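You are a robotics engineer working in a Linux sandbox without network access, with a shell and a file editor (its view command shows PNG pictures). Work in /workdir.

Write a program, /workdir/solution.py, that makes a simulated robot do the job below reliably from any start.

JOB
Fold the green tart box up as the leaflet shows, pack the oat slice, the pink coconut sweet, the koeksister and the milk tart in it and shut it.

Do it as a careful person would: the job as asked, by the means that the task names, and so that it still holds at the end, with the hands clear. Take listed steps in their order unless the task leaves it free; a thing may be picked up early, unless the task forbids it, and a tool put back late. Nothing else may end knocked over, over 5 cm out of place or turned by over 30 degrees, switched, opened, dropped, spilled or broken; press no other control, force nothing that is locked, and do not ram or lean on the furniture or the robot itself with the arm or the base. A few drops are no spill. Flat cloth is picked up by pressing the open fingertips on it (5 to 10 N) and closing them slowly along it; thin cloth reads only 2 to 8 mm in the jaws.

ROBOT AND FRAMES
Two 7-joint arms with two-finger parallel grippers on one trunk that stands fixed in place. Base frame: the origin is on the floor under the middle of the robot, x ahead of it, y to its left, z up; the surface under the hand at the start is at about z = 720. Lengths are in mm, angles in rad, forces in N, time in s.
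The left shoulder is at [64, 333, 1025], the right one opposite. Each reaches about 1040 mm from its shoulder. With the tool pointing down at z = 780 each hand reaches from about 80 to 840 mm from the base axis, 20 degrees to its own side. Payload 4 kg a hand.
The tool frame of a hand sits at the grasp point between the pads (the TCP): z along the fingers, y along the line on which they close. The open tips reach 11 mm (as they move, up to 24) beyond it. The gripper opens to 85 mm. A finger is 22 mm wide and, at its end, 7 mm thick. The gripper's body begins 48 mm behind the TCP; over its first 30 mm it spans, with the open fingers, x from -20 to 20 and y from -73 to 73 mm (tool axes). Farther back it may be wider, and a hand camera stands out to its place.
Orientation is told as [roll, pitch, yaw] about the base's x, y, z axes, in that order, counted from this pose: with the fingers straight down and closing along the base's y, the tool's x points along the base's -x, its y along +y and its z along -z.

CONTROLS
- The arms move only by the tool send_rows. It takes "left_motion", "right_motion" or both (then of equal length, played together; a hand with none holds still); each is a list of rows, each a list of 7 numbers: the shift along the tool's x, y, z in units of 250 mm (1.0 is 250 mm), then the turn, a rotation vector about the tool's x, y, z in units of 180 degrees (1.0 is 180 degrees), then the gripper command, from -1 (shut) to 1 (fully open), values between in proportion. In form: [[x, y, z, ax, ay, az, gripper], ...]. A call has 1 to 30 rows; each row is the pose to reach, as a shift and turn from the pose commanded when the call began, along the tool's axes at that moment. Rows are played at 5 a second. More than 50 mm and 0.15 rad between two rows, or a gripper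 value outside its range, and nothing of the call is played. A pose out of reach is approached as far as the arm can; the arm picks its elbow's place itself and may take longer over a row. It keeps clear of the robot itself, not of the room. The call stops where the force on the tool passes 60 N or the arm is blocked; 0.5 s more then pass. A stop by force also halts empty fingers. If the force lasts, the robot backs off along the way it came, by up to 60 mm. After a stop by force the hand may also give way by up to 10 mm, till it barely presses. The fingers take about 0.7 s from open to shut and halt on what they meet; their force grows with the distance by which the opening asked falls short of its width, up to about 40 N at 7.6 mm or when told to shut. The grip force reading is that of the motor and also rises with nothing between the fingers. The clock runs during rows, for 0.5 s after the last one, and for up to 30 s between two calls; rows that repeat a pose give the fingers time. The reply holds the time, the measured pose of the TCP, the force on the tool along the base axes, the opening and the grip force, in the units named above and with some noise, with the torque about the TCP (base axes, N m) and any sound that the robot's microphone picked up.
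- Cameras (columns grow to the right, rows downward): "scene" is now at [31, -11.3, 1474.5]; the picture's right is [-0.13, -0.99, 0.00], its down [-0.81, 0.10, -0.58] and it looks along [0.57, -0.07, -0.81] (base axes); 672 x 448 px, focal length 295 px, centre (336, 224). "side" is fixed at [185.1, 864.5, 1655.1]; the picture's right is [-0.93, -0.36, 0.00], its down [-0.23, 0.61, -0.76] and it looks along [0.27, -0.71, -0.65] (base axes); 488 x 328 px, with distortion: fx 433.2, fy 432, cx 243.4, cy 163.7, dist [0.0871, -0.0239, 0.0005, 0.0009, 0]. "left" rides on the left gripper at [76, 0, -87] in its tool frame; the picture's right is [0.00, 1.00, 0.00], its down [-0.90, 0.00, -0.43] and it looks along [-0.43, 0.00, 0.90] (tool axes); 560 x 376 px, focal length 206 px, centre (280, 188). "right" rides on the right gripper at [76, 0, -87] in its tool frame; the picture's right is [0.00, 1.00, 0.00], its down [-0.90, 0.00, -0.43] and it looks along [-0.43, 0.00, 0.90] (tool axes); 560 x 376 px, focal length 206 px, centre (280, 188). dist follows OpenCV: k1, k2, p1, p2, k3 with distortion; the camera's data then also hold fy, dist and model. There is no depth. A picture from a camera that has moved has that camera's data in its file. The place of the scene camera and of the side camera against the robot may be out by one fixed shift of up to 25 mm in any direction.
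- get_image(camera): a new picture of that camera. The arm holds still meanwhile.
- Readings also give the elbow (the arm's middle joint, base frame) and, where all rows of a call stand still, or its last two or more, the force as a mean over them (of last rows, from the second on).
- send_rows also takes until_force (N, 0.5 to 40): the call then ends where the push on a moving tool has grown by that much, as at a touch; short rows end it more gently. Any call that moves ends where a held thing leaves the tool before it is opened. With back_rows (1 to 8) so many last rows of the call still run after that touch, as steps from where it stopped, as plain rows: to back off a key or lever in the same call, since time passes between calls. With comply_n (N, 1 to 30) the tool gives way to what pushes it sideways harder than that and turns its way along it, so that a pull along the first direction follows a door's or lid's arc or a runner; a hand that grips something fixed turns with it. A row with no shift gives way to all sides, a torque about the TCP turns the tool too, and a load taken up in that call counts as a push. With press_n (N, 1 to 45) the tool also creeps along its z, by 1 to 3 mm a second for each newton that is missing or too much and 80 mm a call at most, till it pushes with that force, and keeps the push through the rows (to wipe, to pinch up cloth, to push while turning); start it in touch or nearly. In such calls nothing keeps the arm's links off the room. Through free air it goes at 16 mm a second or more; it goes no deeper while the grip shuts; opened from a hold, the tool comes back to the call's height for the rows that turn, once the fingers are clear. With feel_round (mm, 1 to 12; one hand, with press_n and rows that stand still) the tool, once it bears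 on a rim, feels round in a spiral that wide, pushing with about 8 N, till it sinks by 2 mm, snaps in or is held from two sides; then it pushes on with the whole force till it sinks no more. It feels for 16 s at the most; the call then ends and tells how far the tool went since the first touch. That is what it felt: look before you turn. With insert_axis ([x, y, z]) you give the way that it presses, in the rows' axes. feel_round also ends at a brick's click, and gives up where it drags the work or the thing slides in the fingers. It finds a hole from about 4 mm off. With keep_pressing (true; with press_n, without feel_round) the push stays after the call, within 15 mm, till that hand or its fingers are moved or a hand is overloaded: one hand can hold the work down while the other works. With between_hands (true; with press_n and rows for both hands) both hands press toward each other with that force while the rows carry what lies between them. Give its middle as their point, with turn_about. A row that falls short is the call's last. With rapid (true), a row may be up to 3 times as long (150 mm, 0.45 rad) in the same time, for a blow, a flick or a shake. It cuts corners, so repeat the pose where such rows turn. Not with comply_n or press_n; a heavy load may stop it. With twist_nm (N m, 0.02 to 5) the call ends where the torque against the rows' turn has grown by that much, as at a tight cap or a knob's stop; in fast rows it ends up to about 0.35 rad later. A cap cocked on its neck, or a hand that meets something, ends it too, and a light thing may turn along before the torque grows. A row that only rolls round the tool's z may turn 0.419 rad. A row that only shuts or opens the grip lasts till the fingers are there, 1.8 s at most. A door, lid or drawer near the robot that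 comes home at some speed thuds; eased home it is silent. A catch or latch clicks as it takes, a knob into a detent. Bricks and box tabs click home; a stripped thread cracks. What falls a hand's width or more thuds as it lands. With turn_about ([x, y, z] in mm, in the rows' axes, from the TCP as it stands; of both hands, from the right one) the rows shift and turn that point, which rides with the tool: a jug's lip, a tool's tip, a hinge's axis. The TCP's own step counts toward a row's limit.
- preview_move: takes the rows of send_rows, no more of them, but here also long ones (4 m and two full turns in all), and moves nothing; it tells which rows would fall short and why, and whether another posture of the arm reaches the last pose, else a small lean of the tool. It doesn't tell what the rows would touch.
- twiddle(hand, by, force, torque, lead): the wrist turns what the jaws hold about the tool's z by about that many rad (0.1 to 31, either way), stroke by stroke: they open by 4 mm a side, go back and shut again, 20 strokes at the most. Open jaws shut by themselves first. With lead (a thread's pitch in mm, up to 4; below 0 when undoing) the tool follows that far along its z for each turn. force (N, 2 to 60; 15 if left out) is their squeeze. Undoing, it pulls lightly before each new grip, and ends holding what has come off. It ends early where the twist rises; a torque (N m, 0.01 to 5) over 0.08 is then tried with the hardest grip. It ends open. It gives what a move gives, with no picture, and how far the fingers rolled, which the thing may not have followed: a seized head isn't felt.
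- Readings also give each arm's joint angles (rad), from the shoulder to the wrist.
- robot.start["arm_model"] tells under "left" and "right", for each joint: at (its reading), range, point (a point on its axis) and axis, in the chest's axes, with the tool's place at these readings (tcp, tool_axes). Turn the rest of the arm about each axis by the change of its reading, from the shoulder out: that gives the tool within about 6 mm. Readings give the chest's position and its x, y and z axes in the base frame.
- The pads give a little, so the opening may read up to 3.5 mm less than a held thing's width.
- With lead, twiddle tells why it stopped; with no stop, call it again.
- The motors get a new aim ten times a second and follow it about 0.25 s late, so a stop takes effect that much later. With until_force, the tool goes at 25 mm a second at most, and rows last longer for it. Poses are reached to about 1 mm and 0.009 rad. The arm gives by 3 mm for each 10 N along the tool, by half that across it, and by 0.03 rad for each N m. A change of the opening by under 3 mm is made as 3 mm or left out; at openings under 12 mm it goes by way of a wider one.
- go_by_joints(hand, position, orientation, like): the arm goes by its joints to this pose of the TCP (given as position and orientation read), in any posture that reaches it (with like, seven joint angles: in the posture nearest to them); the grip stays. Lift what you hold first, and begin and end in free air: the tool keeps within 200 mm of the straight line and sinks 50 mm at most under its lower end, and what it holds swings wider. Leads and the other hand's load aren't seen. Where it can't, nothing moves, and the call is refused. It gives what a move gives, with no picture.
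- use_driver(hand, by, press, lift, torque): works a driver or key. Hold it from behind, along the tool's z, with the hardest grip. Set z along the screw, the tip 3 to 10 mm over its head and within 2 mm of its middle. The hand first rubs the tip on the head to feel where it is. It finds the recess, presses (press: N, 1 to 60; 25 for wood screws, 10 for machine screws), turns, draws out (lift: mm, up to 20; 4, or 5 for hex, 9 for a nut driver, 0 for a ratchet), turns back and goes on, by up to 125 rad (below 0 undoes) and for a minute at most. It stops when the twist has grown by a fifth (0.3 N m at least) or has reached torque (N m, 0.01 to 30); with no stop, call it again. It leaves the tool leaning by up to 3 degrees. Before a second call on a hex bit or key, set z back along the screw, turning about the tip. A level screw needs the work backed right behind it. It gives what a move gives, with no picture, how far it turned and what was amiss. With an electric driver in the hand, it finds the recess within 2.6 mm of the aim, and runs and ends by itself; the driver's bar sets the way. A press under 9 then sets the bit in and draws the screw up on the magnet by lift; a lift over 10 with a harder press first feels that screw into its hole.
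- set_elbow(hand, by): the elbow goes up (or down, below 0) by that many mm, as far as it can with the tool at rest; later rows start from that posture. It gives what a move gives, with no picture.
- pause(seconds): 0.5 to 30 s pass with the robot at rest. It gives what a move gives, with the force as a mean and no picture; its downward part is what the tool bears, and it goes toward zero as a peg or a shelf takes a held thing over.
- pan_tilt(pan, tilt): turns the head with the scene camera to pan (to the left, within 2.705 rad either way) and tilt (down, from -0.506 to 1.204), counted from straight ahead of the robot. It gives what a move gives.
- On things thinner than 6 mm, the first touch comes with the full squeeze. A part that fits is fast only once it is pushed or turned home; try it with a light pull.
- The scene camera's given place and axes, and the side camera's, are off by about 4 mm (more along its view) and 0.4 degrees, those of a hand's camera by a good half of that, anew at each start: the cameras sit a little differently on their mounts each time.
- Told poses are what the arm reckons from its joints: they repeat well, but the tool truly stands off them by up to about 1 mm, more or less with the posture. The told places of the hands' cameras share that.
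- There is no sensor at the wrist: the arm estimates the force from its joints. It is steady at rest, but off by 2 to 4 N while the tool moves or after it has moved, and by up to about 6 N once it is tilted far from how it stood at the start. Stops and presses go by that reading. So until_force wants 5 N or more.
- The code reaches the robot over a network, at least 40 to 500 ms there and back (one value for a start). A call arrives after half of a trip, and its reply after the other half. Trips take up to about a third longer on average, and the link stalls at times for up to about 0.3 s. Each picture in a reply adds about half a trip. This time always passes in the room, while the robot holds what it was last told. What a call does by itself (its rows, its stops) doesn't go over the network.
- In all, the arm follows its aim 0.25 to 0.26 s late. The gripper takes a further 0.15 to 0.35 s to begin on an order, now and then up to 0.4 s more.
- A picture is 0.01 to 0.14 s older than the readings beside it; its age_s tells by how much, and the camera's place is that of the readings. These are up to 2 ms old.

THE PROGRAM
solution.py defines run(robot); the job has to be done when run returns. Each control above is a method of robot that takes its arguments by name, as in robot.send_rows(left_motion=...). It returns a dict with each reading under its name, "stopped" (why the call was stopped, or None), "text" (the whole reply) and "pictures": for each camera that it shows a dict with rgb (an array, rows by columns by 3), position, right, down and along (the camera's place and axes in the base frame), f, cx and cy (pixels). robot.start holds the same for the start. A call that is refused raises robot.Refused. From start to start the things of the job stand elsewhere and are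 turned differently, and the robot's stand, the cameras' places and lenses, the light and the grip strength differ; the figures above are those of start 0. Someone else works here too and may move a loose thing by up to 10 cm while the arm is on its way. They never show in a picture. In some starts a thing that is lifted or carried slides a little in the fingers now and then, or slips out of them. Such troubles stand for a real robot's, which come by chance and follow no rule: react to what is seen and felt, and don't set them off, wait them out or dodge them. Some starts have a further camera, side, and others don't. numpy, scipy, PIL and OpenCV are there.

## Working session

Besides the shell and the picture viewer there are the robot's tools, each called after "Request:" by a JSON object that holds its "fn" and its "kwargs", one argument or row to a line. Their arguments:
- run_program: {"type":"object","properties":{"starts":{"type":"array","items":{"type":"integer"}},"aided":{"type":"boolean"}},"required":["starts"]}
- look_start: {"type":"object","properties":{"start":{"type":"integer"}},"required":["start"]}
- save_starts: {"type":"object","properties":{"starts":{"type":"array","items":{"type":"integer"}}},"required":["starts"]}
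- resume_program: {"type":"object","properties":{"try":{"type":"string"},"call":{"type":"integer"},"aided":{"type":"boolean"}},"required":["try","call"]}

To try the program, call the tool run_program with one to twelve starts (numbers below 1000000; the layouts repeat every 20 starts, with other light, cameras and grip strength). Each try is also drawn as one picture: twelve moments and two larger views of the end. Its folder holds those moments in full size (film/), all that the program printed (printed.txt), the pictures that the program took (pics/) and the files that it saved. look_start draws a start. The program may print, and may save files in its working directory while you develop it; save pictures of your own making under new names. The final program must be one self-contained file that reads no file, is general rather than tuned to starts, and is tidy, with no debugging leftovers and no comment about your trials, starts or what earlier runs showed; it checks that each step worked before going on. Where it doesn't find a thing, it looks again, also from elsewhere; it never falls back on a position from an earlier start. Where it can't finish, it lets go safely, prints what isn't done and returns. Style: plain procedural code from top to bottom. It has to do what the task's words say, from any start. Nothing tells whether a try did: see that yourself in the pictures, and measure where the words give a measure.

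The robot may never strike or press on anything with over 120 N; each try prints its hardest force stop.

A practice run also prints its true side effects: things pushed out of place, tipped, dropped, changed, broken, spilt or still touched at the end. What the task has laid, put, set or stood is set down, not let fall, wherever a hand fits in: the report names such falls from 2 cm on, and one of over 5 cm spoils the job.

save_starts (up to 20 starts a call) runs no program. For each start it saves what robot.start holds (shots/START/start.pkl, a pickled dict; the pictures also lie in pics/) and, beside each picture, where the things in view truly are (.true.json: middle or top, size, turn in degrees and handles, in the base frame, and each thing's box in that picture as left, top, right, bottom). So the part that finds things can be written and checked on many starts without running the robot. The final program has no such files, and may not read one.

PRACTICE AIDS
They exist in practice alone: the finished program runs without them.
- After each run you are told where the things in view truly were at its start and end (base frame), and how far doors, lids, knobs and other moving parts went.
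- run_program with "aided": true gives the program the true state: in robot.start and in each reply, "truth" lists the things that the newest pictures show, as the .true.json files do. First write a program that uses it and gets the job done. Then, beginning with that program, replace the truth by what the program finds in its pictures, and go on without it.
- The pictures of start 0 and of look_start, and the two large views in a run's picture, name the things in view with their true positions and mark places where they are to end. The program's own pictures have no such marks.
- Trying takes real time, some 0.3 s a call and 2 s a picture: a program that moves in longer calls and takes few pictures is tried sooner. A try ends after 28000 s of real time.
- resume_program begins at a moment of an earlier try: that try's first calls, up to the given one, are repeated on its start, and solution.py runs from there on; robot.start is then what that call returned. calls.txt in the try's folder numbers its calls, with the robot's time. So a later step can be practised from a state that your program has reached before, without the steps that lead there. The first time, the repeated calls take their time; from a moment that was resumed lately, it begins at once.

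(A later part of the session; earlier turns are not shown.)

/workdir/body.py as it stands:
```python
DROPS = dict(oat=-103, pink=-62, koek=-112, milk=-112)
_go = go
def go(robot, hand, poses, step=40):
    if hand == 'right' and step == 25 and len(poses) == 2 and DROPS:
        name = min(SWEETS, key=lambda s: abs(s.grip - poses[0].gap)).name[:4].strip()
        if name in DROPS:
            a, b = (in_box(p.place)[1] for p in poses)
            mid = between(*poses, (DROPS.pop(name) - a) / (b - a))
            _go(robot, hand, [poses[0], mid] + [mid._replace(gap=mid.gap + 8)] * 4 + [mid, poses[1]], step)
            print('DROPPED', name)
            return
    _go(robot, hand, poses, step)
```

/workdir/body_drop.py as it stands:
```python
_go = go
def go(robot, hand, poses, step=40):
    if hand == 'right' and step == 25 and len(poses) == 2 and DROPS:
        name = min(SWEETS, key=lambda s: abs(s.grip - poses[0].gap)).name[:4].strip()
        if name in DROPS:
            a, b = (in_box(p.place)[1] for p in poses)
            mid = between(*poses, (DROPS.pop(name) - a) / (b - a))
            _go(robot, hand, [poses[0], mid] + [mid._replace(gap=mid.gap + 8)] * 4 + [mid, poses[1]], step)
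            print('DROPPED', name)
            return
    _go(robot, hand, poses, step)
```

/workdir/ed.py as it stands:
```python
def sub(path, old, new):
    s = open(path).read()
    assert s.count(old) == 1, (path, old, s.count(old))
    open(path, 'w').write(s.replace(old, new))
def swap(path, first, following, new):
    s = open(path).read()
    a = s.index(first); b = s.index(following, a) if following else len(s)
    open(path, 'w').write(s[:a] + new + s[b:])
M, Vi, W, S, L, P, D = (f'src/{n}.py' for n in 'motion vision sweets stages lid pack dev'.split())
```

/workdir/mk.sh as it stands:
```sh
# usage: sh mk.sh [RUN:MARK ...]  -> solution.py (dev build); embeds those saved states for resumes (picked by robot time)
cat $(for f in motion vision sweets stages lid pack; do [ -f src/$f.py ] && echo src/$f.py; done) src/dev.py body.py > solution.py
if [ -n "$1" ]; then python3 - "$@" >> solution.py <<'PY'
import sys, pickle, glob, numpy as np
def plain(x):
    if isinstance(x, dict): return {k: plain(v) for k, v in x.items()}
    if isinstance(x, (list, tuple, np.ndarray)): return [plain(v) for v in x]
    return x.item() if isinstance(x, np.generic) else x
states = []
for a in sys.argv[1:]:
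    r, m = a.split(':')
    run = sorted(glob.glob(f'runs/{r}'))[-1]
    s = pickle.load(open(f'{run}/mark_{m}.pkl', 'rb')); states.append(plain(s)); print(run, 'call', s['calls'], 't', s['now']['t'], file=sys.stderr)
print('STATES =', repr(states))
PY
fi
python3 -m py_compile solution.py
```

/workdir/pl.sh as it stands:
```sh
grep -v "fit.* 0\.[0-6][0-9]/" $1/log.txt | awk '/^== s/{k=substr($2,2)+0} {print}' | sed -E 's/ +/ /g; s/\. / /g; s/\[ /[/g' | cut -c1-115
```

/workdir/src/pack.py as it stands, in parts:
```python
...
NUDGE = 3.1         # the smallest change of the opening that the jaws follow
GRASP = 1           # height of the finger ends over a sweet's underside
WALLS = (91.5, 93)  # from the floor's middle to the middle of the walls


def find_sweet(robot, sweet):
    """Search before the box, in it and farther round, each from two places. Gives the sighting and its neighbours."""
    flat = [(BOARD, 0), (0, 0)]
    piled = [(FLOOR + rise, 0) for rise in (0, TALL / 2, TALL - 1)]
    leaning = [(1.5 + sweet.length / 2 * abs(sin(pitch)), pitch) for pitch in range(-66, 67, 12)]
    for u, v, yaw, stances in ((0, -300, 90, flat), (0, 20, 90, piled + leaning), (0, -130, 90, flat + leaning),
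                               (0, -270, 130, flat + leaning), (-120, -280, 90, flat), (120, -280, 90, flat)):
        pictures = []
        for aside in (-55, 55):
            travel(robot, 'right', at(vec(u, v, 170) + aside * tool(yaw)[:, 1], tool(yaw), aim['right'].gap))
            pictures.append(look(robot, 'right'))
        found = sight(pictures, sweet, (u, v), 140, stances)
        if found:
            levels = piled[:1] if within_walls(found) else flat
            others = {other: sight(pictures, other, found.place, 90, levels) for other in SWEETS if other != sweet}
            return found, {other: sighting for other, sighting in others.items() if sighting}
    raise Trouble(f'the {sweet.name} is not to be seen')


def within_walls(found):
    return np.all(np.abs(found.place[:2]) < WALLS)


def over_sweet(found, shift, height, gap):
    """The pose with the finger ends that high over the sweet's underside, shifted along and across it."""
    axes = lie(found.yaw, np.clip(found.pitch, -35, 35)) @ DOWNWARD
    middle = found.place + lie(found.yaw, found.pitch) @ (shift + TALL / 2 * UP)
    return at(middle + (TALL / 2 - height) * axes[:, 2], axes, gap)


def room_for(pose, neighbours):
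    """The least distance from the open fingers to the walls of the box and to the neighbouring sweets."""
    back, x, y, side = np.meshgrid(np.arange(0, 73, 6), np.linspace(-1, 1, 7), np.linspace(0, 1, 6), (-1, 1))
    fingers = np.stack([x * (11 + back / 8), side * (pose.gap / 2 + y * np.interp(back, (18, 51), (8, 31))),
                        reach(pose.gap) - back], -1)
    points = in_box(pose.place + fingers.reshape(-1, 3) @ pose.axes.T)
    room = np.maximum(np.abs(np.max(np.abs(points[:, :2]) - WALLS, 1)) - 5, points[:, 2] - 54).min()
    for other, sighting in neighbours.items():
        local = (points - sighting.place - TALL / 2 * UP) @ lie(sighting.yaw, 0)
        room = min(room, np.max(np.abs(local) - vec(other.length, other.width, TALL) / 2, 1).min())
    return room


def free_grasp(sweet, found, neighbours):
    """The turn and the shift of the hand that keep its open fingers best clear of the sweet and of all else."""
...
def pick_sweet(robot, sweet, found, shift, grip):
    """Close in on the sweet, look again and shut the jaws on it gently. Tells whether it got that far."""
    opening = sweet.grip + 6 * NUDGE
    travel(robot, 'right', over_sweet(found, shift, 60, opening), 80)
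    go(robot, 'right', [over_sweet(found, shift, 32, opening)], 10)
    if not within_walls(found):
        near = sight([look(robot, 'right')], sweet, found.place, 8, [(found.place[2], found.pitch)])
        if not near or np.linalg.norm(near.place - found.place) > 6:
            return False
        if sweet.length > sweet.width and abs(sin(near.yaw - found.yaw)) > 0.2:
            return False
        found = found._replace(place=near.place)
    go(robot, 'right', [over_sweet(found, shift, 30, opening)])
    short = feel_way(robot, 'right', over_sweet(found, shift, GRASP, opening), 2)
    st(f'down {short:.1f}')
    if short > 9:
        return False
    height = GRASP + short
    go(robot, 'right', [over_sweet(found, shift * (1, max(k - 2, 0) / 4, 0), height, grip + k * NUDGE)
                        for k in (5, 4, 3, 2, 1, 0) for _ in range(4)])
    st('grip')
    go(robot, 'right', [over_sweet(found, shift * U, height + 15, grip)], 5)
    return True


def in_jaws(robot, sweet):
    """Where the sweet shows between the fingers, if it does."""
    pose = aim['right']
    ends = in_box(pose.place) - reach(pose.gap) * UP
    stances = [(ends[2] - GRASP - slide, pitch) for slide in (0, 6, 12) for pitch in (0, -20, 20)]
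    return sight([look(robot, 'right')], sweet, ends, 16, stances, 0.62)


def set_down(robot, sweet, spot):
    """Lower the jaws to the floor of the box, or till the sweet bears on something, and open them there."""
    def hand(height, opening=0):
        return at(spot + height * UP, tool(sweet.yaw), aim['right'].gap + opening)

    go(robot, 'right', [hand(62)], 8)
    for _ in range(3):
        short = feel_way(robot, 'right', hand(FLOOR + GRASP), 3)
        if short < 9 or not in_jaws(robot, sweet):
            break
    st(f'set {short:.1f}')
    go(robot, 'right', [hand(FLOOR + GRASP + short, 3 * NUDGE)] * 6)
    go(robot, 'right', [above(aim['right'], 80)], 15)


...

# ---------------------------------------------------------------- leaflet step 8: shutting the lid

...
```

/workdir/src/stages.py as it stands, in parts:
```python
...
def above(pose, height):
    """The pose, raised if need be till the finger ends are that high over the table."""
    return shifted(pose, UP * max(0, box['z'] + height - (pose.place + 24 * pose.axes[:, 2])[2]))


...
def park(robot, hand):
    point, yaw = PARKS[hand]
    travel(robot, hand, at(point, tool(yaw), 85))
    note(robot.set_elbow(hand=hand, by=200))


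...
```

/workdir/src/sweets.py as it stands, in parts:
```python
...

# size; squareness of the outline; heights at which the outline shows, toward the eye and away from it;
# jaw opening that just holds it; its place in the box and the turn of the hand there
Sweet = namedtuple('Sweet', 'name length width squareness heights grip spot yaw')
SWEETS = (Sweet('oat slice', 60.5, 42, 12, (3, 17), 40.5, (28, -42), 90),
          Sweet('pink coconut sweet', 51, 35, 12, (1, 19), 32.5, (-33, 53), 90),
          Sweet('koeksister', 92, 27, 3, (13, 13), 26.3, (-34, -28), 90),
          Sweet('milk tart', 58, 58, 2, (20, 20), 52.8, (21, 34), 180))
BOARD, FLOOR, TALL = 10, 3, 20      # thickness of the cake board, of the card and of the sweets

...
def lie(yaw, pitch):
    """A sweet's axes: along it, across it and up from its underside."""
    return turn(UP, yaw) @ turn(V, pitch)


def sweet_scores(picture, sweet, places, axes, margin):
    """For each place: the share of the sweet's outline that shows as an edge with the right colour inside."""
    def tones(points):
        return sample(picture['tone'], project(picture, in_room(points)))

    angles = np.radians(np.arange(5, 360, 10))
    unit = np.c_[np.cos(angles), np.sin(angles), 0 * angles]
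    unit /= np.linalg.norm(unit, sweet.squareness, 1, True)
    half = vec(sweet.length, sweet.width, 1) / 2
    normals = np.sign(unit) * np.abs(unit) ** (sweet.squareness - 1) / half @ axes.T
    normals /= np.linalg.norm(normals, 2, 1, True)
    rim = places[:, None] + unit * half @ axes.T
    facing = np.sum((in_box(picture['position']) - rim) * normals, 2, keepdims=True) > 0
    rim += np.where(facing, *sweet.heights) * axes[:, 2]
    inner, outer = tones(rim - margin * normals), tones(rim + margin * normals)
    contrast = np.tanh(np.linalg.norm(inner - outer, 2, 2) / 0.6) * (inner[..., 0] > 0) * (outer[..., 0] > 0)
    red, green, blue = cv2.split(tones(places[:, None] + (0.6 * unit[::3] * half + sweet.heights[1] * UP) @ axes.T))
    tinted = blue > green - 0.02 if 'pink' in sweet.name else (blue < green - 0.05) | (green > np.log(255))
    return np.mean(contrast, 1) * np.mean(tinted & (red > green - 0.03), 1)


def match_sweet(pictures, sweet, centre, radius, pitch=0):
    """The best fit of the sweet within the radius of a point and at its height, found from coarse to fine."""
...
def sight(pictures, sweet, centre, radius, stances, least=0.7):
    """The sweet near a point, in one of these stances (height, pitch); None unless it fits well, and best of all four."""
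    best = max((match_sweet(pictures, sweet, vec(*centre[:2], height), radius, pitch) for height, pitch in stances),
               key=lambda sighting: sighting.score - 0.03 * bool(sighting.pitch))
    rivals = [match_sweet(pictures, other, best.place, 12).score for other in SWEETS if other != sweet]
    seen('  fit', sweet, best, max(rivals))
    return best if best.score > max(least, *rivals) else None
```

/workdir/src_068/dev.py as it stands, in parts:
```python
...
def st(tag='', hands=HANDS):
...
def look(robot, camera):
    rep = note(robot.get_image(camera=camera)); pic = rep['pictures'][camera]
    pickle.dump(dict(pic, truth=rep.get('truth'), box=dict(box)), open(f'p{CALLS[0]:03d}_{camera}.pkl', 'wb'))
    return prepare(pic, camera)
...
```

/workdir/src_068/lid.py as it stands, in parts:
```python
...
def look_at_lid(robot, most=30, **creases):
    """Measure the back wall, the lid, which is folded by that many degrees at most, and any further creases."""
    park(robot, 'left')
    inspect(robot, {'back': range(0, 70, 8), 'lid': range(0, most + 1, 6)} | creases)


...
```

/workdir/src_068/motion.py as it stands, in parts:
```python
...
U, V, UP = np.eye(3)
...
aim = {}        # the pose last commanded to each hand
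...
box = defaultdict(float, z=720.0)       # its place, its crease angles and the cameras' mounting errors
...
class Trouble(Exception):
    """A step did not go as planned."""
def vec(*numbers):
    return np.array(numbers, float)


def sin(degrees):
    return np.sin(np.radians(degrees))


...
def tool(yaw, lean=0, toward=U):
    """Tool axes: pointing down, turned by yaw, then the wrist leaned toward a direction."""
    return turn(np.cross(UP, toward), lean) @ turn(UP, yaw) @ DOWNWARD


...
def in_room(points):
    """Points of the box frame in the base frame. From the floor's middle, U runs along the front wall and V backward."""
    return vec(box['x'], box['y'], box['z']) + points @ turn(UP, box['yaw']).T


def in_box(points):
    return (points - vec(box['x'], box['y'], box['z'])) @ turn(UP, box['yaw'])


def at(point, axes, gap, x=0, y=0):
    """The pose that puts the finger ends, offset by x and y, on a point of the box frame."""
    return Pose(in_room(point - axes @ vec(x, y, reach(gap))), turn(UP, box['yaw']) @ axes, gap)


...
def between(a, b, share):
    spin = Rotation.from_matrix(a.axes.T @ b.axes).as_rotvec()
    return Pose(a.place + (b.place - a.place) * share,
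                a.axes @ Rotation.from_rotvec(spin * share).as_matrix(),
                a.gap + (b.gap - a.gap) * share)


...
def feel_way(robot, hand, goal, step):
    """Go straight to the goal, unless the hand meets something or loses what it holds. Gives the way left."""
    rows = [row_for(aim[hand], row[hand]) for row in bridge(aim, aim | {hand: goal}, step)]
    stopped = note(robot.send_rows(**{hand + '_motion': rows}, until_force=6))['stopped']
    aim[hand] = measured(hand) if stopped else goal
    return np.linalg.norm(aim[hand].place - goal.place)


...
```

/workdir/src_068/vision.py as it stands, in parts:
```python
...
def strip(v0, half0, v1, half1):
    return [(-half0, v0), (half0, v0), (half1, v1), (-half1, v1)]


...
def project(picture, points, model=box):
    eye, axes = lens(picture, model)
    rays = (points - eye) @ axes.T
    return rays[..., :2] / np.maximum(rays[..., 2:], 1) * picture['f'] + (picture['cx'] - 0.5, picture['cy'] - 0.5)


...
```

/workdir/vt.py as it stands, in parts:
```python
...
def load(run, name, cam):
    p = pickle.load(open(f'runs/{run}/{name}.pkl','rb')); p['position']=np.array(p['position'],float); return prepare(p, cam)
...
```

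```bash
cd /workdir && python3 - <<'EOF'
from ed import *
sub(W, """    contrast = np.tanh(np.linalg.norm(inner - outer, 2, 2) / 0.6) * (inner[..., 0] > 0) * (outer[..., 0] > 0)
""", """    yellower = (inner - outer) @ vec(0, 1, -1)      # pastry differs from the light table in little else
    contrast = np.tanh(np.maximum(np.linalg.norm(inner - outer, 2, 2) / 0.6, 14 * yellower - 0.4))
    contrast *= (inner[..., 0] > 0) & (outer[..., 0] > 0)
""")
EOF
cat > t9.py <<'EOF'
exec(open('vt.py').read())
np.set_printoptions(precision=2)
pics = [load('069_start15', f'p{c:03d}_right', 'right') for c in (298, 300)]
box.update(pics[0]['box'])
for o in pics[0]['truth']:
    if 'oat' in o['name']: print(o, in_box(vec(*o['centre'])))
sw = SWEETS[0]
for h in (-3, 0, 3, 6, 10):
    b = match_sweet(pics, sw, vec(13, -150, h), 12); print(h, b)
b = match_sweet(pics, sw, vec(13, -150, 0), 12)
ims = []
for p in pics:
    im = cv2.resize(p['rgb'][:, :, ::-1].copy(), None, fx=6, fy=6, interpolation=cv2.INTER_CUBIC)
    for hh, col in ((0, (255, 0, 0)), (20, (0, 0, 255))):
        c = b.place + vec(*[(a * 30.25, bb * 21, hh) for a, bb in ((1, 1), (1, -1), (-1, -1), (-1, 1))]) @ lie(b.yaw, 0).T
        px = project(p, in_room(c)); cv2.polylines(im, [np.int32(((px + .5) * 6 - .5) * 8)], True, col, 1, cv2.LINE_AA, 3)
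    m = np.int32(px.mean(0) * 6); ims.append(im[m[1] - 220:m[1] + 220, m[0] - 220:m[0] + 220])
cv2.imwrite('v/m.png', np.hstack(ims))
EOF
python3 t9.py
```

```text
{'name': 'oat slice', 'centre': [613.0, -176.0, 729.0], 'size': [60.0, 42.0, 18.0], 'yaw': 90.0, 'tilt': 180, 'foot_top_z': [720.0, 738.0]} [  13.46 -150.      9.  ]
-3 Sighting(score=np.float64(0.8168179502419752), place=array([  13.25, -148.25,   -3.  ]), yaw=np.float64(89.0), pitch=0)
0 Sighting(score=np.float64(0.8204196689993507), place=array([  13.25, -148.75,    0.  ]), yaw=np.float64(89.0), pitch=0)
3 Sighting(score=np.float64(0.8066406185943222), place=array([  12.25, -149.25,    3.  ]), yaw=np.float64(88.0), pitch=0)
6 Sighting(score=np.float64(0.7909759509170915), place=array([  12.25, -148.75,    6.  ]), yaw=np.float64(90.0), pitch=0)
10 Sighting(score=np.float64(0.754392361142358), place=array([  13.75, -149.75,   10.  ]), yaw=np.float64(90.0), pitch=0)
```

View /workdir/v/m.png

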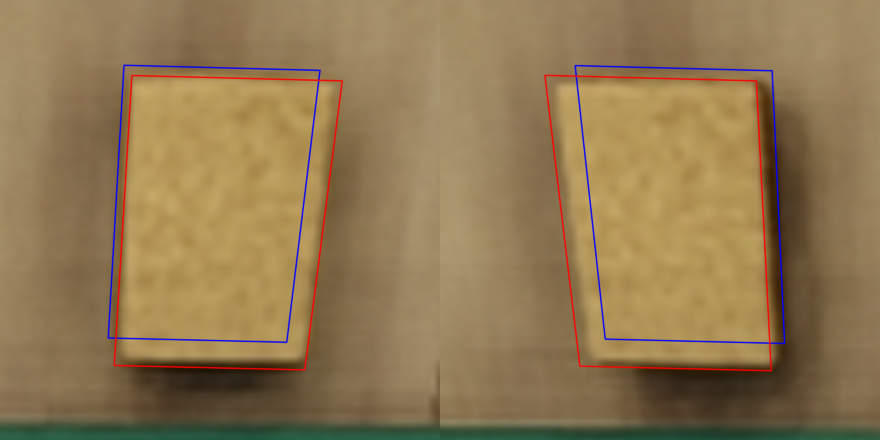

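```bash
cd /workdir && timeout 300 python3 t8.py 0; sed -i 's/(-120, -280, 90, flat), (120, -280, 90, flat)/(-120, -280, 90, flat), (100, -280, 90, flat)/' src/pack.py; sh mk.sh 068_start15:s7
```

```text
0 err 1.6 margin 0.1
   ok 32 pink0.52/0.15@9_15:302 oat 0.76/0.46@9_15:302 milk0.77/0.66@8_15:357 oat 0.82/0.42@9_15:298 pink0.94/0.28@8_15:357
   other 0 
   empty 9 koek0.55/0.36@8_15:329 koek0.54/0.51@9_15:298 oat 0.52/0.43@8_15:353 oat 0.43/0.38@9_15:294 pink0.38/0.11@8_15:353
runs/068_start15 call 266 t 707.9
```

Request:
{"fn": "resume_program", "kwargs": {
  "try": "068_start15",
  "call": 266,
  "aided": true
}}

```text
start 15: the program ran to its end; ended at 1032 s after 151 calls; force stops 0; side effects: coconut ice was dropped, not set down; pink coconut sweet was let fall 6 cm into its place; picture: runs/070_start15/film.png
truly, at the start (base frame, mm): green tart box middle [600.0, -29.0, 721.0], turned 0.0 degrees; oat slice middle [562.0, -351.0, 739.0], turned -89.0 degrees; green tart box inside top [600.0, -27.0, 723.0], turned 0.0 degrees; pink coconut sweet middle [496.0, -358.0, 740.0], turned -77.0 degrees; koeksister middle [625.0, -344.0, 740.0], turned -80.0 degrees; milk tart middle [695.0, -337.0, 740.0], turned -84.0 degrees; green tart box left side middle [483.0, -29.0, 721.0], turned to 0.0 degrees (shut 90.0, open 0.0); cake board middle [598.0, -347.0, 725.0], turned -84.0 degrees; green tart box left back ear middle [483.0, 93.0, 721.0], turned to 0.0 degrees (shut 90.0, open 0.0); green tart box left front ear middle [483.0, -151.0, 721.0], turned to -0.0 degrees (shut 90.0, open 0.0); green tart box inner wall middle [600.0, -208.0, 721.0], turned to 0.0 degrees (shut 90.0, open 0.0); green tart box left lid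 wing middle [493.0, 214.0, 721.0], turned to 0.0 degrees (shut 90.0, open 0.0); green tart box wall top middle [600.0, -180.0, 721.0], turned to -0.0 degrees (shut 90.0, open 0.0); green tart box back wall middle [600.0, 93.0, 721.0], turned to -0.0 degrees (shut 90.0, open 0.0); green tart box front wall middle [600.0, -151.0, 721.0], turned to -0.0 degrees (shut 90.0, open 0.0); green tart box lid middle [600.0, 210.0, 721.0], turned to 0.0 degrees (shut 90.0, open 0.0)
truly, at the end (base frame, mm): green tart box middle [600.0, -28.0, 721.0], turned 0.0 degrees; oat slice middle [627.0, -70.0, 732.0], turned 91.0 degrees; green tart box inside top [600.0, -26.0, 723.0], turned 0.0 degrees; pink coconut sweet middle [539.0, -89.0, 733.0], turned -96.0 degrees; koeksister middle [625.0, -344.0, 740.0], turned -80.0 degrees; milk tart middle [695.0, -337.0, 740.0], turned -84.0 degrees; green tart box lid flap middle [600.0, 200.0, 924.0], turned to 65.8 degrees (shut 90.0, open 0.0); green tart box wall top middle [600.0, -121.0, 773.0], turned to 86.4 degrees (shut 90.0, open 0.0); green tart box front wall middle [600.0, -125.0, 747.0], turned to 89.4 degrees (shut 90.0, open 0.0); green tart box inner wall middle [600.0, -117.0, 748.0], turned to 92.7 degrees (shut 90.0, open 0.0); green tart box lid middle [600.0, 159.0, 831.0], turned to 14.4 degrees (shut 90.0, open 0.0); cake board middle [598.0, -347.0, 725.0], turned -84.0 degrees; green tart box left lid wing middle [513.0, 144.0, 845.0], turned to 90.3 degrees (shut 90.0, open 0.0); green tart box right lid wing middle [686.0, 145.0, 845.0], turned to 91.1 degrees (shut 90.0, open 0.0); green tart box left side middle [509.0, -28.0, 747.0], turned to 90.1 degrees (shut 90.0, open 0.0); green tart box right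 side middle [692.0, -27.0, 747.0], turned to 89.2 degrees (shut 90.0, open 0.0)
truly, parts that move: green tart box left side turns from 90 (shut) to 0 (open) degrees: 0 at the start, 0 to 90.1 on the way, 90.1 at the end; green tart box left back ear turns from 90 (shut) to 0 (open) degrees: 0 at the start, 0 to 87.3 on the way, 87.2 at the end; green tart box left front ear turns from 90 (shut) to 0 (open) degrees: -0 at the start, -0 to -0 on the way, -0 at the end; green tart box inner wall turns from 90 (shut) to 0 (open) degrees: 0 at the start, 0 to 92.7 on the way, 92.7 at the end; green tart box left lid wing turns from 90 (shut) to 0 (open) degrees: 0 at the start, 0 to 90.3 on the way, 90.3 at the end; green tart box wall top turns from 90 (shut) to 0 (open) degrees: -0 at the start, -0 to 86.5 on the way, 86.4 at the end; green tart box back wall turns from 90 (shut) to 0 (open) degrees: -0 at the start, -0 to 41.4 on the way, 41.2 at the end; green tart box front wall turns from 90 (shut) to 0 (open) degrees: -0 at the start, -0 to 89.5 on the way, 89.4 at the end
Setback: there is no room for the fingers beside the pink coconut sweet.
Setback: there is no room for the fingers beside the pink coconut sweet.
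Setback: there is no room for the fingers beside the pink coconut sweet.
Not done: pack the pink coconut sweet; pack the koeksister; pack the milk tart; shut the lid.
```

```bash
cd /workdir; sh pl.sh runs/070_start15 | head -70; ls runs/070_start15 | tr '\n' ' '
```

```text
#273 seen n290 598.8,-26.1,0.4 (600,-28,0) bw 42(nan) l 14(14)
#277 fit oat 1.00/0.64 [-39.2 -322.8 10 ] y91 p0 true [-39.1 -324.6 10 ] t0
#277 fit pink 1.00/0.15 [-105 -329.5 10 ] y102 p0 true [-105.2 -331.1 10 ] t0
#277 fit koek 0.99/0.54 [24.5 -316 10 ] y100 p0 true [23.9 -318 10 ] t0
#277 grasp 91 [0 -2 0.] 5.0 B600,-28,0
#281 fit oat 1.00/0.54 [-39.5 -322 10 ] y92 p0 true [-39.1 -324.6 10 ] t0
#283 down 0.0 | r -38,-322,11 F-0,-1,1 w59.7 B600,-28,0
#284 grip | r -40,-322,11 F-0,0,1 w42.1 B600,-28,0
DROPPED oat
#292 fit oat 0.74/0.87 [102.8 -304.8 0 ] y115 p0 true [13.1 -152 -0 ] t180
#300 fit oat 0.87/0.49 [14.2 -150.8 0 ] y91 p0 true [13.1 -152 -0 ] t180
#300 grasp 91 [0 0 0.] 5.0 B600,-28,0
#304 fit oat 0.95/0.60 [13 -149 0.] y90 p0 true [13.1 -152 -0 ] t180
#306 down 0.0 | r 13,-149,1 F-1,-2,2 w59.7 B600,-28,0
#307 grip | r 13,-149,1 F0,-2,-0 w42.1 B600,-28,0
#310 fit oat 0.99/0.60 [26.8 -42.8 67 ] y91 p0 true [27.9 -44.1 67 ] t180
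#312 set 0.0 | r 28,-42,4 F2,-1,2 w42.1 B600,-28,0
#315 fit oat 0.97/0.57 [27.2 -40.8 3 ] y90 p0 true [27.9 -44.1 3 ] t180
== s8 #315 t824
#322 seen n292 598.8,-26.2,0.5 (600,-28,0) bw 42(nan) l 14(14)
#326 fit pink 1.00/0.15 [-105.2 -329.2 10 ] y103 p0 true [-105.5 -330.9 10 ] t0
#326 grasp 103 [0 0 0.] 5.0 B600,-28,0
#330 fit pink 1.00/0.15 [-106 -329 10.] y103 p0 true [-105.5 -330.9 10 ] t0
#332 down 0.0 | r -106,-329,11 F-0,0,1 w51.3 B600,-28,0
#333 grip | r -105,-329,11 F-0,-2,2 w34.0 B600,-28,0
DROPPED pink
#345 fit pink 0.98/0.06 [-60.8 -59.8 3 ] y84 p0 true [-60.3 -62.3 3 ] t0
#345 fit oat 0.99/0.62 [28 -41.5 3 ] y91 p0 true [27.8 -44 3 ] t180
#345 grasp 84 [0 6 0.] -4.9 B600,-28,0
#349 set 0.0 | r -34,53,4 F0,-1,2 w32.7 B600,-28,0
Setback: there is no room for the fingers beside the pink coconut sweet.
#351 at trouble | r -33,53,82 F0,-1,-0 w41.6 B600,-28,0
#370 seen n309 598.8,-26.2,0.5 (600,-28,0) bw 41(nan) l 15(14)
#378 fit pink 0.97/0.06 [-60.8 -60.2 3 ] y82 p0 true [-60.3 -62.3 3 ] t0
#378 fit oat 0.99/0.64 [28 -42.5 3 ] y90 p0 true [27.8 -44 3 ] t180
#378 grasp 82 [0 -4 0.] -5.0 B600,-28,0
Setback: there is no room for the fingers beside the pink coconut sweet.
#378 at trouble | r -55,20,170 F1,-0,0 w84.8 B600,-28,0
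#397 seen n310 598.9,-26.3,0.5 (600,-28,0) bw 41(nan) l 15(14)
#405 fit pink 0.97/0.05 [-60.8 -60.2 3 ] y82 p0 true [-60.4 -62.2 3 ] t0
#405 fit oat 0.99/0.65 [28 -42.5 3 ] y90 p0 true [27.7 -43.9 3 ] t180
#405 grasp 82 [0 -4 0.] -5.0 B600,-28,0
Setback: there is no room for the fingers beside the pink coconut sweet.
#405 at trouble | r -56,20,170 F2,-1,0 w85.3 B600,-28,0
== s9 #417 t1032
Not done: pack the pink coconut sweet; pack the koeksister; pack the milk tart; shut the lid.
calls.txt film film.png log.txt mark_s8.pkl mark_s9.pkl p271_scene.pkl p272_left.pkl p273_right.pkl p275_right.pkl p277_right.pkl p281_right.pkl p287_right.pkl p288_right.pkl p290_right.pkl p292_right.pkl p294_right.pkl p296_right.pkl p298_right.pkl p300_right.pkl p304_right.pkl p310_right.pkl p315_right.pkl p320_scene.pkl p321_left.pkl p322_right.pkl p324_right.pkl p326_right.pkl p330_right.pkl p336_right.pkl p337_right.pkl p339_right.pkl p341_right.pkl p343_right.pkl p345_right.pkl p368_scene.pkl p369_left.pkl p370_right.pkl p372_right.pkl p374_right.pkl p376_right.pkl p378_right.pkl p395_scene.pkl p396_left.pkl p397_right.pkl p399_right.pkl p401_right.pkl p403_right.pkl p405_right.pkl pics printed.txt solution.py 
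```

```bash
cd /workdir && python3 - <<'EOF'
from ed import *
swap(W, "# size; squareness", "BOARD, FLOOR", '''# size; squareness of the outline; heights at which the outline shows, toward the eye and away from it;
# jaw opening that just holds it; its place in the box, where the back row is filled first
Sweet = namedtuple('Sweet', 'name length width squareness heights grip spot')
SWEETS = (Sweet('oat slice', 60.5, 42, 12, (3, 17), 40.5, (28, 50)),
          Sweet('pink coconut sweet', 51, 35, 12, (1, 19), 32.5, (-33, 55)),
          Sweet('koeksister', 92, 27, 3, (13, 13), 26.3, (-36, -29)),
          Sweet('milk tart', 58, 58, 2, (20, 20), 52.8, (22, -38)))
''')
swap(P, "def set_down(", "# ---------------------------------------------------------------- leaflet step 8", '''def bring_to(robot, spot, height):
    """Carry the sweet to that height over the spot, square over the front wall and clear of the sides."""
    lane = max(in_box(aim['right'].place)[1], -170)
    go(robot, 'right', [above(aim['right'], height),
                        *(at((spot[0], v, height), tool(90), aim['right'].gap) for v in (lane, spot[1]))], 25)


def set_down(robot, sweet, spot):
    """Lower the jaws till the sweet bears, and open them there. Tells whether they got down to the floor."""
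    def hand(height, opening=0):
        return at((*spot, height), tool(90), aim['right'].gap + opening)

    go(robot, 'right', [hand(62)], 8)
    for _ in range(3):
        short = feel_way(robot, 'right', hand(FLOOR + GRASP), 3)
        if short < 9 or not in_jaws(robot, sweet):
            break
    st(f'set {short:.1f}')
    go(robot, 'right', [hand(FLOOR + GRASP + short, 3 * NUDGE)] * 6)
    go(robot, 'right', [above(aim['right'], 80)], 15)
    return short < 15


def carry_sweet(robot, sweet):
    """Bring the sweet from wherever it lies to its place in the box, and again if it slips on the way."""
    grip, slipped = sweet.grip, False
    for _ in range(5):
        found, neighbours = find_sweet(robot, sweet)
        if not slipped and not found.pitch and np.linalg.norm(found.place - (*sweet.spot, FLOOR)) < 8:
            return
        found, shift = free_grasp(sweet, found, neighbours)
        if not pick_sweet(robot, sweet, found, shift, grip):
            continue
        spot = sweet.spot + vec(0, shift[0])
        bring_to(robot, spot, 68 + 0.5 * max(abs(found.pitch) - 30, 0))
        slipped = not (in_jaws(robot, sweet) and set_down(robot, sweet, spot))
        if slipped:
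            grip = max(grip - 0.7, sweet.grip - 1.4)
        elif sight([look(robot, 'right')], sweet, sweet.spot, 6, [(FLOOR, 0)]):
            return
    raise Trouble(f'the {sweet.name} is not in its place')


def pack_sweet(robot, sweet):
    park(robot, 'right')
    look_at_lid(robot)
    try:
        carry_sweet(robot, sweet)
    except Trouble:
        if aim['right'].gap <= sweet.grip:      # it may still be in the jaws, which must not open high up
            bring_to(robot, sweet.spot, 68)
            set_down(robot, sweet, sweet.spot)
        raise


''')
open('body_drop.py', 'w').write('''
_go = go
def go(robot, hand, poses, step=40):
    if hand == 'right' and step == 25 and len(poses) == 3 and DROPS and poses[0].gap < 60:
        name = min(SWEETS, key=lambda s: abs(s.grip - poses[0].gap)).name[:4].strip()
        if name in DROPS:
            a, b = (in_box(p.place)[1] for p in poses[1:])
            mid = between(*poses[1:], (DROPS.pop(name) - a) / (b - a))
            _go(robot, hand, [*poses[:2], mid] + [mid._replace(gap=mid.gap + 8)] * 4 + [mid, poses[2]], step)
            print('DROPPED', name)
            return
    _go(robot, hand, poses, step)
''')
EOF
(echo "DROPS = dict(oat=-75, pink=-140, koek=-112, milk=-112)"; cat body_drop.py) > body.py; sh mk.sh 068_start15:s7
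```

```text
runs/068_start15 call 266 t 707.9
```

Request:
{"fn": "resume_program", "kwargs": {
  "try": "068_start15",
  "call": 266,
  "aided": true
}}

```text
start 15: the program ran to its end; ended at 1487 s after 316 calls; force stops 0; side effects: dining curtains redge was changed; picture: runs/071_start15/film.png
truly, at the start (base frame, mm): green tart box middle [600.0, -29.0, 721.0], turned 0.0 degrees; oat slice middle [562.0, -351.0, 739.0], turned -89.0 degrees; green tart box inside top [600.0, -27.0, 723.0], turned 0.0 degrees; pink coconut sweet middle [496.0, -358.0, 740.0], turned -77.0 degrees; koeksister middle [625.0, -344.0, 740.0], turned -80.0 degrees; milk tart middle [695.0, -337.0, 740.0], turned -84.0 degrees; green tart box left side middle [483.0, -29.0, 721.0], turned to 0.0 degrees (shut 90.0, open 0.0); cake board middle [598.0, -347.0, 725.0], turned -84.0 degrees; green tart box left back ear middle [483.0, 93.0, 721.0], turned to 0.0 degrees (shut 90.0, open 0.0); green tart box left front ear middle [483.0, -151.0, 721.0], turned to -0.0 degrees (shut 90.0, open 0.0); green tart box inner wall middle [600.0, -208.0, 721.0], turned to 0.0 degrees (shut 90.0, open 0.0); green tart box left lid wing middle [493.0, 214.0, 721.0], turned to 0.0 degrees (shut 90.0, open 0.0); green tart box wall top middle [600.0, -180.0, 721.0], turned to -0.0 degrees (shut 90.0, open 0.0); green tart box back wall middle [600.0, 93.0, 721.0], turned to -0.0 degrees (shut 90.0, open 0.0); green tart box front wall middle [600.0, -151.0, 721.0], turned to -0.0 degrees (shut 90.0, open 0.0); green tart box lid middle [600.0, 210.0, 721.0], turned to 0.0 degrees (shut 90.0, open 0.0)
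truly, at the end (base frame, mm): green tart box middle [600.0, -28.0, 721.0], turned 0.0 degrees; oat slice middle [627.0, 22.0, 732.0], turned -89.0 degrees; green tart box inside top [600.0, -26.0, 723.0], turned 0.0 degrees; pink coconut sweet middle [566.0, 26.0, 733.0], turned -90.0 degrees; koeksister middle [563.0, -147.0, 759.0], turned -90.0 degrees; milk tart middle [695.0, -337.0, 740.0], turned -84.0 degrees; green tart box lid flap middle [600.0, 199.0, 925.0], turned to 65.8 degrees (shut 90.0, open 0.0); green tart box wall top middle [600.0, -121.0, 773.0], turned to 86.5 degrees (shut 90.0, open 0.0); green tart box front wall middle [600.0, -124.0, 747.0], turned to 89.4 degrees (shut 90.0, open 0.0); green tart box inner wall middle [600.0, -117.0, 748.0], turned to 92.7 degrees (shut 90.0, open 0.0); green tart box lid middle [600.0, 159.0, 831.0], turned to 14.5 degrees (shut 90.0, open 0.0); cake board middle [598.0, -347.0, 725.0], turned -84.0 degrees; green tart box left lid wing middle [513.0, 144.0, 845.0], turned to 90.3 degrees (shut 90.0, open 0.0); green tart box right lid wing middle [686.0, 144.0, 845.0], turned to 91.1 degrees (shut 90.0, open 0.0); green tart box left side middle [509.0, -28.0, 747.0], turned to 90.1 degrees (shut 90.0, open 0.0); green tart box right side middle [692.0, -27.0, 747.0], turned to 89.2 degrees (shut 90.0, open 0.0)
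truly, parts that move: green tart box left side turns from 90 (shut) to 0 (open) degrees: 0 at the start, 0 to 90.1 on the way, 90.1 at the end; green tart box left back ear turns from 90 (shut) to 0 (open) degrees: 0 at the start, 0 to 87.3 on the way, 87.3 at the end; green tart box left front ear turns from 90 (shut) to 0 (open) degrees: -0 at the start, -0 to -0 on the way, -0 at the end; green tart box inner wall turns from 90 (shut) to 0 (open) degrees: 0 at the start, 0 to 92.7 on the way, 92.7 at the end; green tart box left lid wing turns from 90 (shut) to 0 (open) degrees: 0 at the start, 0 to 90.3 on the way, 90.3 at the end; green tart box wall top turns from 90 (shut) to 0 (open) degrees: -0 at the start, -0 to 86.5 on the way, 86.5 at the end; green tart box back wall turns from 90 (shut) to 0 (open) degrees: -0 at the start, -0 to 41.4 on the way, 41.4 at the end; green tart box front wall turns from 90 (shut) to 0 (open) degrees: -0 at the start, -0 to 89.5 on the way, 89.4 at the end
Setback: the koeksister is not in its place.
Setback: the koeksister is not in its place.
Setback: there is no room for the fingers beside the koeksister.
Not done: pack the koeksister; pack the milk tart; shut the lid.
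```

```bash
cd /workdir; sh pl.sh runs/071_start15 | sed -E 's/ B600,-28,0//' | awk 'NR<=110' | cut -c1-100
```

```text
#273 seen n290 598.8,-26.1,0.4 (600,-28,0) bw 42(nan) l 14(14)
#277 fit oat 1.00/0.64 [-39.2 -322.8 10 ] y91 p0 true [-39.1 -324.6 10 ] t0
#277 fit pink 1.00/0.15 [-105 -329.5 10 ] y102 p0 true [-105.2 -331.1 10 ] t0
#277 fit koek 0.99/0.53 [24.5 -316 10 ] y100 p0 true [23.9 -318 10 ] t0
#277 grasp 91 [0 0 0.] 5.0
#281 fit oat 1.00/0.63 [-39.5 -322 10 ] y91 p0 true [-39.1 -324.6 10 ] t0
#283 down 0.0 | r -40,-322,11 F2,-1,1 w59.1
#284 grip | r -40,-322,11 F2,-1,-0 w42.1
 ! #286 stopped in row 1 (right hand): the held thing left the tool
DROPPED oat
#292 fit oat 1.00/0.64 [-40.2 -323.2 10 ] y91 p0 true [-40.1 -324.6 10 ] t0
#292 fit pink 1.00/0.13 [-105.5 -330 10 ] y103 p0 true [-105.2 -331.1 10 ] t0
#292 fit koek 0.99/0.53 [24.5 -317 10 ] y100 p0 true [23.9 -318 10 ] t0
#292 grasp 91 [0 0 0.] 5.0
#296 fit oat 1.00/0.63 [-40 -322.5 10 ] y92 p0 true [-40.1 -324.6 10 ] t0
#298 down 0.0 | r -40,-323,11 F1,-1,2 w59.7
#299 grip | r -39,-322,11 F1,-1,-1 w42.1
#302 fit oat 0.98/0.63 [27.3 49.8 61 ] y91 p0 true [27.6 47.9 61 ] t2
#304 set 2.9 | r 28,50,7 F0,-0,2 w42.1
#307 fit oat 0.96/0.46 [28.2 49.8 3 ] y90 p0 true [28.6 47.9 3 ] t0
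== s8 #307 t785
#314 seen n304 598.6,-26.3,0.4 (600,-28,0) bw 42(nan) l 14(14)
#318 fit pink 1.00/0.15 [-104.8 -329.8 10 ] y103 p0 true [-104.7 -331.1 10 ] t0
#318 grasp 103 [0 0 0.] 5.0
#322 fit pink 1.00/0.16 [-105.5 -329 10 ] y103 p0 true [-104.7 -331.1 10 ] t0
#324 down 0.0 | r -107,-329,10 F0,-1,3 w51.3
#325 grip | r -108,-329,10 F2,-1,1 w34.0
DROPPED pink
#340 fit pink 0.86/0.16 [-34.8 -140.2 0 ] y90 p0 true [-34.5 -142.5 0 ] t0
#340 grasp 90 [0 0 0.] 5.0
#356 fit pink 0.85/0.25 [-79.2 -186.2 0 ] y87 p0 true [-78.8 -187.2 0 ] t0
#356 grasp 87 [0 0 0.] 5.0
#360 fit pink 0.87/0.28 [-79.5 -185 0 ] y88 p0 true [-78.8 -187.2 0 ] t0
#362 down 0.0 | r -80,-185,1 F1,-1,3 w51.6
#363 grip | r -80,-185,0 F0,-1,0 w34.0
#366 fit pink 0.91/0.22 [-32.3 52.2 67 ] y88 p0 true [-33.3 52.5 64 ] t1
#368 set 0.0 | r -33,55,6 F-1,-2,6 w34.0
#371 fit pink 0.99/0.15 [-32.8 54.2 3 ] y90 p0 true [-32.3 52.5 3 ] t0
== s9 #371 t966
#378 seen n296 598.6,-26.2,0.4 (600,-28,0) bw 42(nan) l 14(14)
#382 fit koek 0.99/0.54 [24.8 -316.8 10 ] y101 p0 true [24.2 -318 10 ] t0
#382 fit oat 0.73/0.87 [103.5 -304 0 ] y116 p0 true [28.7 48 3 ] t0
#382 fit milk 0.97/0.70 [95 -309 10.] y90 p0 true [94.2 -311.5 10 ] t0
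#382 grasp 101 [0 2 0.] 5.0
#386 fit koek 1.00/0.61 [24 -316.5 10 ] y99 p0 true [24.2 -318 10 ] t0
#388 down 0.0 | r 21,-318,10 F1,-2,1 w45.1
#389 grip | r 23,-317,10 F0,-2,2 w26.7
DROPPED koek
#400 fit koek 0.76/0.35 [-35.2 -102.2 38.7] y93 p-54 true [-36.5 -120.6 29 ] t56
#400 grasp 93 [-12 4 0.] 2.6
#404 fit koek 0.82/0.53 [-37 -118 38.7] y92 p-54 true [-36.5 -120.6 29 ] t56
#412 fit koek 0.74/0.45 [-34.2 -100.8 43.5] y82 p-66 true [-36.5 -120.6 29 ] t56
#412 grasp 82 [-12 -6 0.] -2.0
#424 fit koek 0.73/0.36 [-35.2 -100.2 43.5] y84 p-66 true [-36.5 -120.6 29 ] t56
#424 grasp 84 [-12 -6 0.] -1.7
 ELBOW 425 [353.9, -388.0, 1320.0]
 ELBOW 426 [355.8, -387.9, 1318.1]
#436 fit koek 0.77/0.43 [-34.8 -100.8 43.5] y81 p-66 true [-36.5 -120.6 29 ] t56
#436 grasp 81 [-12 -6 0.] -2.4
 ELBOW 437 [347.9, -395.0, 1324.0]
 ELBOW 438 [351.9, -396.1, 1320.9]
 ELBOW 439 [367.0, -393.0, 1305.1]
Setback: the koeksister is not in its place.
#440 at trouble | r -34,-129,54 F-0,-4,0 w45.1
 ELBOW 441 [367.0, -393.1, 1306.0]
 ELBOW 442 [367.0, -393.1, 1306.0]
 ELBOW 443 [367.0, -393.1, 1306.0]
 ELBOW 444 [367.0, -393.1, 1306.0]
 ELBOW 445 [367.1, -393.1, 1305.0]
 ELBOW 446 [367.0, -392.9, 1306.2]
 ELBOW 447 [367.1, -393.9, 1306.0]
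 ELBOW 448 [367.1, -393.9, 1306.0]
 ELBOW 449 [326.0, -402.0, 1343.1]
 ELBOW 450 [326.0, -402.0, 1343.1]
#459 seen n288 598.7,-26.1,0.4 (600,-28,0) bw 42(nan) l 14(14)
#467 fit koek 0.73/0.32 [-35.8 -100.8 43.5] y84 p-66 true [-36.5 -120.7 29 ] t56
#467 grasp 84 [-12 -6 0.] -1.2
 ELBOW 468 [354.2, -401.0, 1317.9]
 ELBOW 469 [357.0, -401.0, 1315.2]
 ELBOW 470 [371.9, -396.9, 1298.7]
#479 fit koek 0.72/0.36 [-35.8 -100.2 43.5] y85 p-66 true [-36.5 -120.7 29 ] t56
#479 grasp 85 [-12 -6 0.] -1.2
 ELBOW 480 [355.2, -409.0, 1315.1]
 ELBOW 481 [357.0, -410.0, 1312.1]
 ELBOW 482 [372.0, -406.0, 1297.1]
#491 fit koek 0.73/0.35 [-35.2 -100.8 43.5] y87 p-66 true [-36.5 -120.7 29 ] t56
#491 grasp 87 [-12 -6 0.] 0.1
 ELBOW 492 [359.0, -419.0, 1307.9]
 ELBOW 493 [361.0, -420.1, 1304.9]
 ELBOW 494 [375.0, -414.0, 1290.1]
#503 fit koek 0.74/0.33 [-35.8 -101.2 43.5] y83 p-66 true [-36.5 -120.7 29 ] t56
#503 grasp 83 [-12 -6 0.] -1.1
 ELBOW 504 [350.0, -433.0, 1311.7]
 ELBOW 505 [353.8, -434.1, 1308.1]
 ELBOW 506 [370.0, -427.8, 1291.8]
#515 fit koek 0.74/0.35 [-34.8 -101.2 43.5] y84 p-66 true [-36.5 -120.7 29 ] t56
#515 grasp 84 [-12 -6 0.] -0.7
 ! #516 the right upper arm leant on something, up to 7 N
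 ELBOW 516 [352.0, -445.0, 1304.9]
 ! #517 the right upper arm leant on something, up to 10 N
 ELBOW 517 [355.1, -445.9, 1301.9]
 ! #518 the right upper arm leant on something, up to 9 N
 ELBOW 518 [370.9, -440.0, 1287.1]
Setback: the koeksister is not in its place.
#519 at trouble | r -32,-129,54 F1,-4,-0 w45.1
 ELBOW 520 [370.9, -439.9, 1286.1]
 ELBOW 521 [370.9, -439.9, 1286.1]
 ELBOW 522 [370.9, -439.9, 1286.1]
 ELBOW 523 [370.9, -439.9, 1286.1]
 ELBOW 524 [370.9, -439.9, 1286.1]
```

```bash
cd /workdir && python3 - <<'EOF'
from ed import *
sub(W, """               key=lambda sighting: sighting.score - 0.03 * bool(sighting.pitch))
""", """               key=lambda sighting: sighting.score - 0.03 * bool(sighting.pitch))
    if best.pitch:
        best = max((match_sweet(pictures, sweet, best.place + rise * UP, 12, best.pitch + more)
                    for rise in range(-9, 7, 3) for more in (-6, 0, 6)), key=lambda sighting: sighting.score)
""")
sub(P, "for rise in (0, TALL / 2, TALL - 1)]", "for rise in (0, TALL / 2, TALL - 1)]")
sub(P, "(0, -130, 90, flat + leaning),", "(0, -130, 90, flat + leaning + [(RIM, 0)]),")
sub(P, "        if found:\n            levels", "        if found and (v < 0 or within_walls(found)):\n            levels")
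sub(P, "WALLS = (91.5, 93)  # from the floor's middle to the middle of the walls", "WALLS = (91.5, 93)  # from the floor's middle to the middle of the walls\nRIM = 54            # height of the walls")
sub(P, "points[:, 2] - 54)", "points[:, 2] - RIM)")
swap(P, "        near = sight([look", "    go(robot, 'right', [over_sweet(found, shift, 30", """        near = sight([look(robot, 'right')], sweet, found.place, 8, [(found.place[2], found.pitch)])
        if not near:
            return False
        if not found.pitch:
            turned = sweet.length > sweet.width and abs(sin(near.yaw - found.yaw)) > 0.2
            if turned or np.linalg.norm(near.place - found.place) > 6:
                return False
            found = found._replace(place=near.place)
""")
EOF
(echo "DROPS = dict(koek=-112, milk=-112)"; cat body_drop.py) > body.py; sh mk.sh 071_start15:s9
```

```text
runs/071_start15 call 371 t 966.0
```

Request:
{"fn": "resume_program", "kwargs": {
  "try": "071_start15",
  "call": 371,
  "aided": true
}}

```text
start 15: the program ran to its end; ended at 1560 s after 282 calls; force stops 0; side effects: oat slice was dropped, not set down; oat slice was let fall 6 cm into its place; picture: runs/072_start15/film.png
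truly, at the start (base frame, mm): green tart box middle [600.0, -29.0, 721.0], turned 0.0 degrees; oat slice middle [562.0, -351.0, 739.0], turned -89.0 degrees; green tart box inside top [600.0, -27.0, 723.0], turned 0.0 degrees; pink coconut sweet middle [496.0, -358.0, 740.0], turned -77.0 degrees; koeksister middle [625.0, -344.0, 740.0], turned -80.0 degrees; milk tart middle [695.0, -337.0, 740.0], turned -84.0 degrees; green tart box left side middle [483.0, -29.0, 721.0], turned to 0.0 degrees (shut 90.0, open 0.0); cake board middle [598.0, -347.0, 725.0], turned -84.0 degrees; green tart box left back ear middle [483.0, 93.0, 721.0], turned to 0.0 degrees (shut 90.0, open 0.0); green tart box left front ear middle [483.0, -151.0, 721.0], turned to -0.0 degrees (shut 90.0, open 0.0); green tart box inner wall middle [600.0, -208.0, 721.0], turned to 0.0 degrees (shut 90.0, open 0.0); green tart box left lid wing middle [493.0, 214.0, 721.0], turned to 0.0 degrees (shut 90.0, open 0.0); green tart box wall top middle [600.0, -180.0, 721.0], turned to -0.0 degrees (shut 90.0, open 0.0); green tart box back wall middle [600.0, 93.0, 721.0], turned to -0.0 degrees (shut 90.0, open 0.0); green tart box front wall middle [600.0, -151.0, 721.0], turned to -0.0 degrees (shut 90.0, open 0.0); green tart box lid middle [600.0, 210.0, 721.0], turned to 0.0 degrees (shut 90.0, open 0.0)
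truly, at the end (base frame, mm): green tart box middle [615.0, -29.0, 721.0], turned 2.0 degrees; oat slice middle [636.0, -48.0, 732.0], turned 100.0 degrees; green tart box inside top [615.0, -27.0, 723.0], turned 2.0 degrees; pink coconut sweet middle [496.0, -358.0, 740.0], turned -77.0 degrees; koeksister middle [625.0, -344.0, 740.0], turned -80.0 degrees; milk tart middle [695.0, -337.0, 740.0], turned -84.0 degrees; green tart box lid flap middle [605.0, 280.0, 837.0], turned to 65.6 degrees (shut 90.0, open 0.0); green tart box wall top middle [619.0, -122.0, 773.0], turned to 86.4 degrees (shut 90.0, open 0.0); green tart box front wall middle [619.0, -125.0, 747.0], turned to 89.5 degrees (shut 90.0, open 0.0); green tart box inner wall middle [618.0, -118.0, 748.0], turned to 92.7 degrees (shut 90.0, open 0.0); green tart box left lid wing middle [521.0, 190.0, 796.0], turned to 90.2 degrees (shut 90.0, open 0.0); green tart box right lid wing middle [694.0, 196.0, 796.0], turned to 91.0 degrees (shut 90.0, open 0.0); green tart box lid middle [607.0, 199.0, 776.0], turned to 10.4 degrees (shut 90.0, open 0.0); green tart box left side middle [525.0, -32.0, 747.0], turned to 91.5 degrees (shut 90.0, open 0.0); cake board middle [598.0, -347.0, 725.0], turned -84.0 degrees; green tart box right side middle [707.0, -25.0, 747.0], turned to 89.1 degrees (shut 90.0, open 0.0)
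truly, parts that move: green tart box left side turns from 90 (shut) to 0 (open) degrees: 0 at the start, 0 to 91.6 on the way, 91.5 at the end; green tart box left back ear turns from 90 (shut) to 0 (open) degrees: 0 at the start, 0 to 90.9 on the way, 86.4 at the end; green tart box left front ear turns from 90 (shut) to 0 (open) degrees: -0 at the start, -0 to -0 on the way, -0 at the end; green tart box inner wall turns from 90 (shut) to 0 (open) degrees: 0 at the start, 0 to 92.7 on the way, 92.7 at the end; green tart box left lid wing turns from 90 (shut) to 0 (open) degrees: 0 at the start, 0 to 90.3 on the way, 90.2 at the end; green tart box wall top turns from 90 (shut) to 0 (open) degrees: -0 at the start, -0 to 86.5 on the way, 86.4 at the end; green tart box back wall turns from 90 (shut) to 0 (open) degrees: -0 at the start, -0 to 41.4 on the way, 15.9 at the end; green tart box front wall turns from 90 (shut) to 0 (open) degrees: -0 at the start, -0 to 89.5 on the way, 89.5 at the end
#378 SUM shifted {'x': 614.6414310657032}  B615,-29,2
#378 SUM shifted {'yaw': 2.352399456595278}  B615,-29,2
Setback: the koeksister is not in its place.
Setback: the koeksister is not in its place.
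Setback: the koeksister is not in its place.
Not done: pack the koeksister; pack the milk tart; shut the lid.
```

```bash
cd /workdir && sh mk.sh 068_start15:s7
```

```text
runs/068_start15 call 266 t 707.9
```

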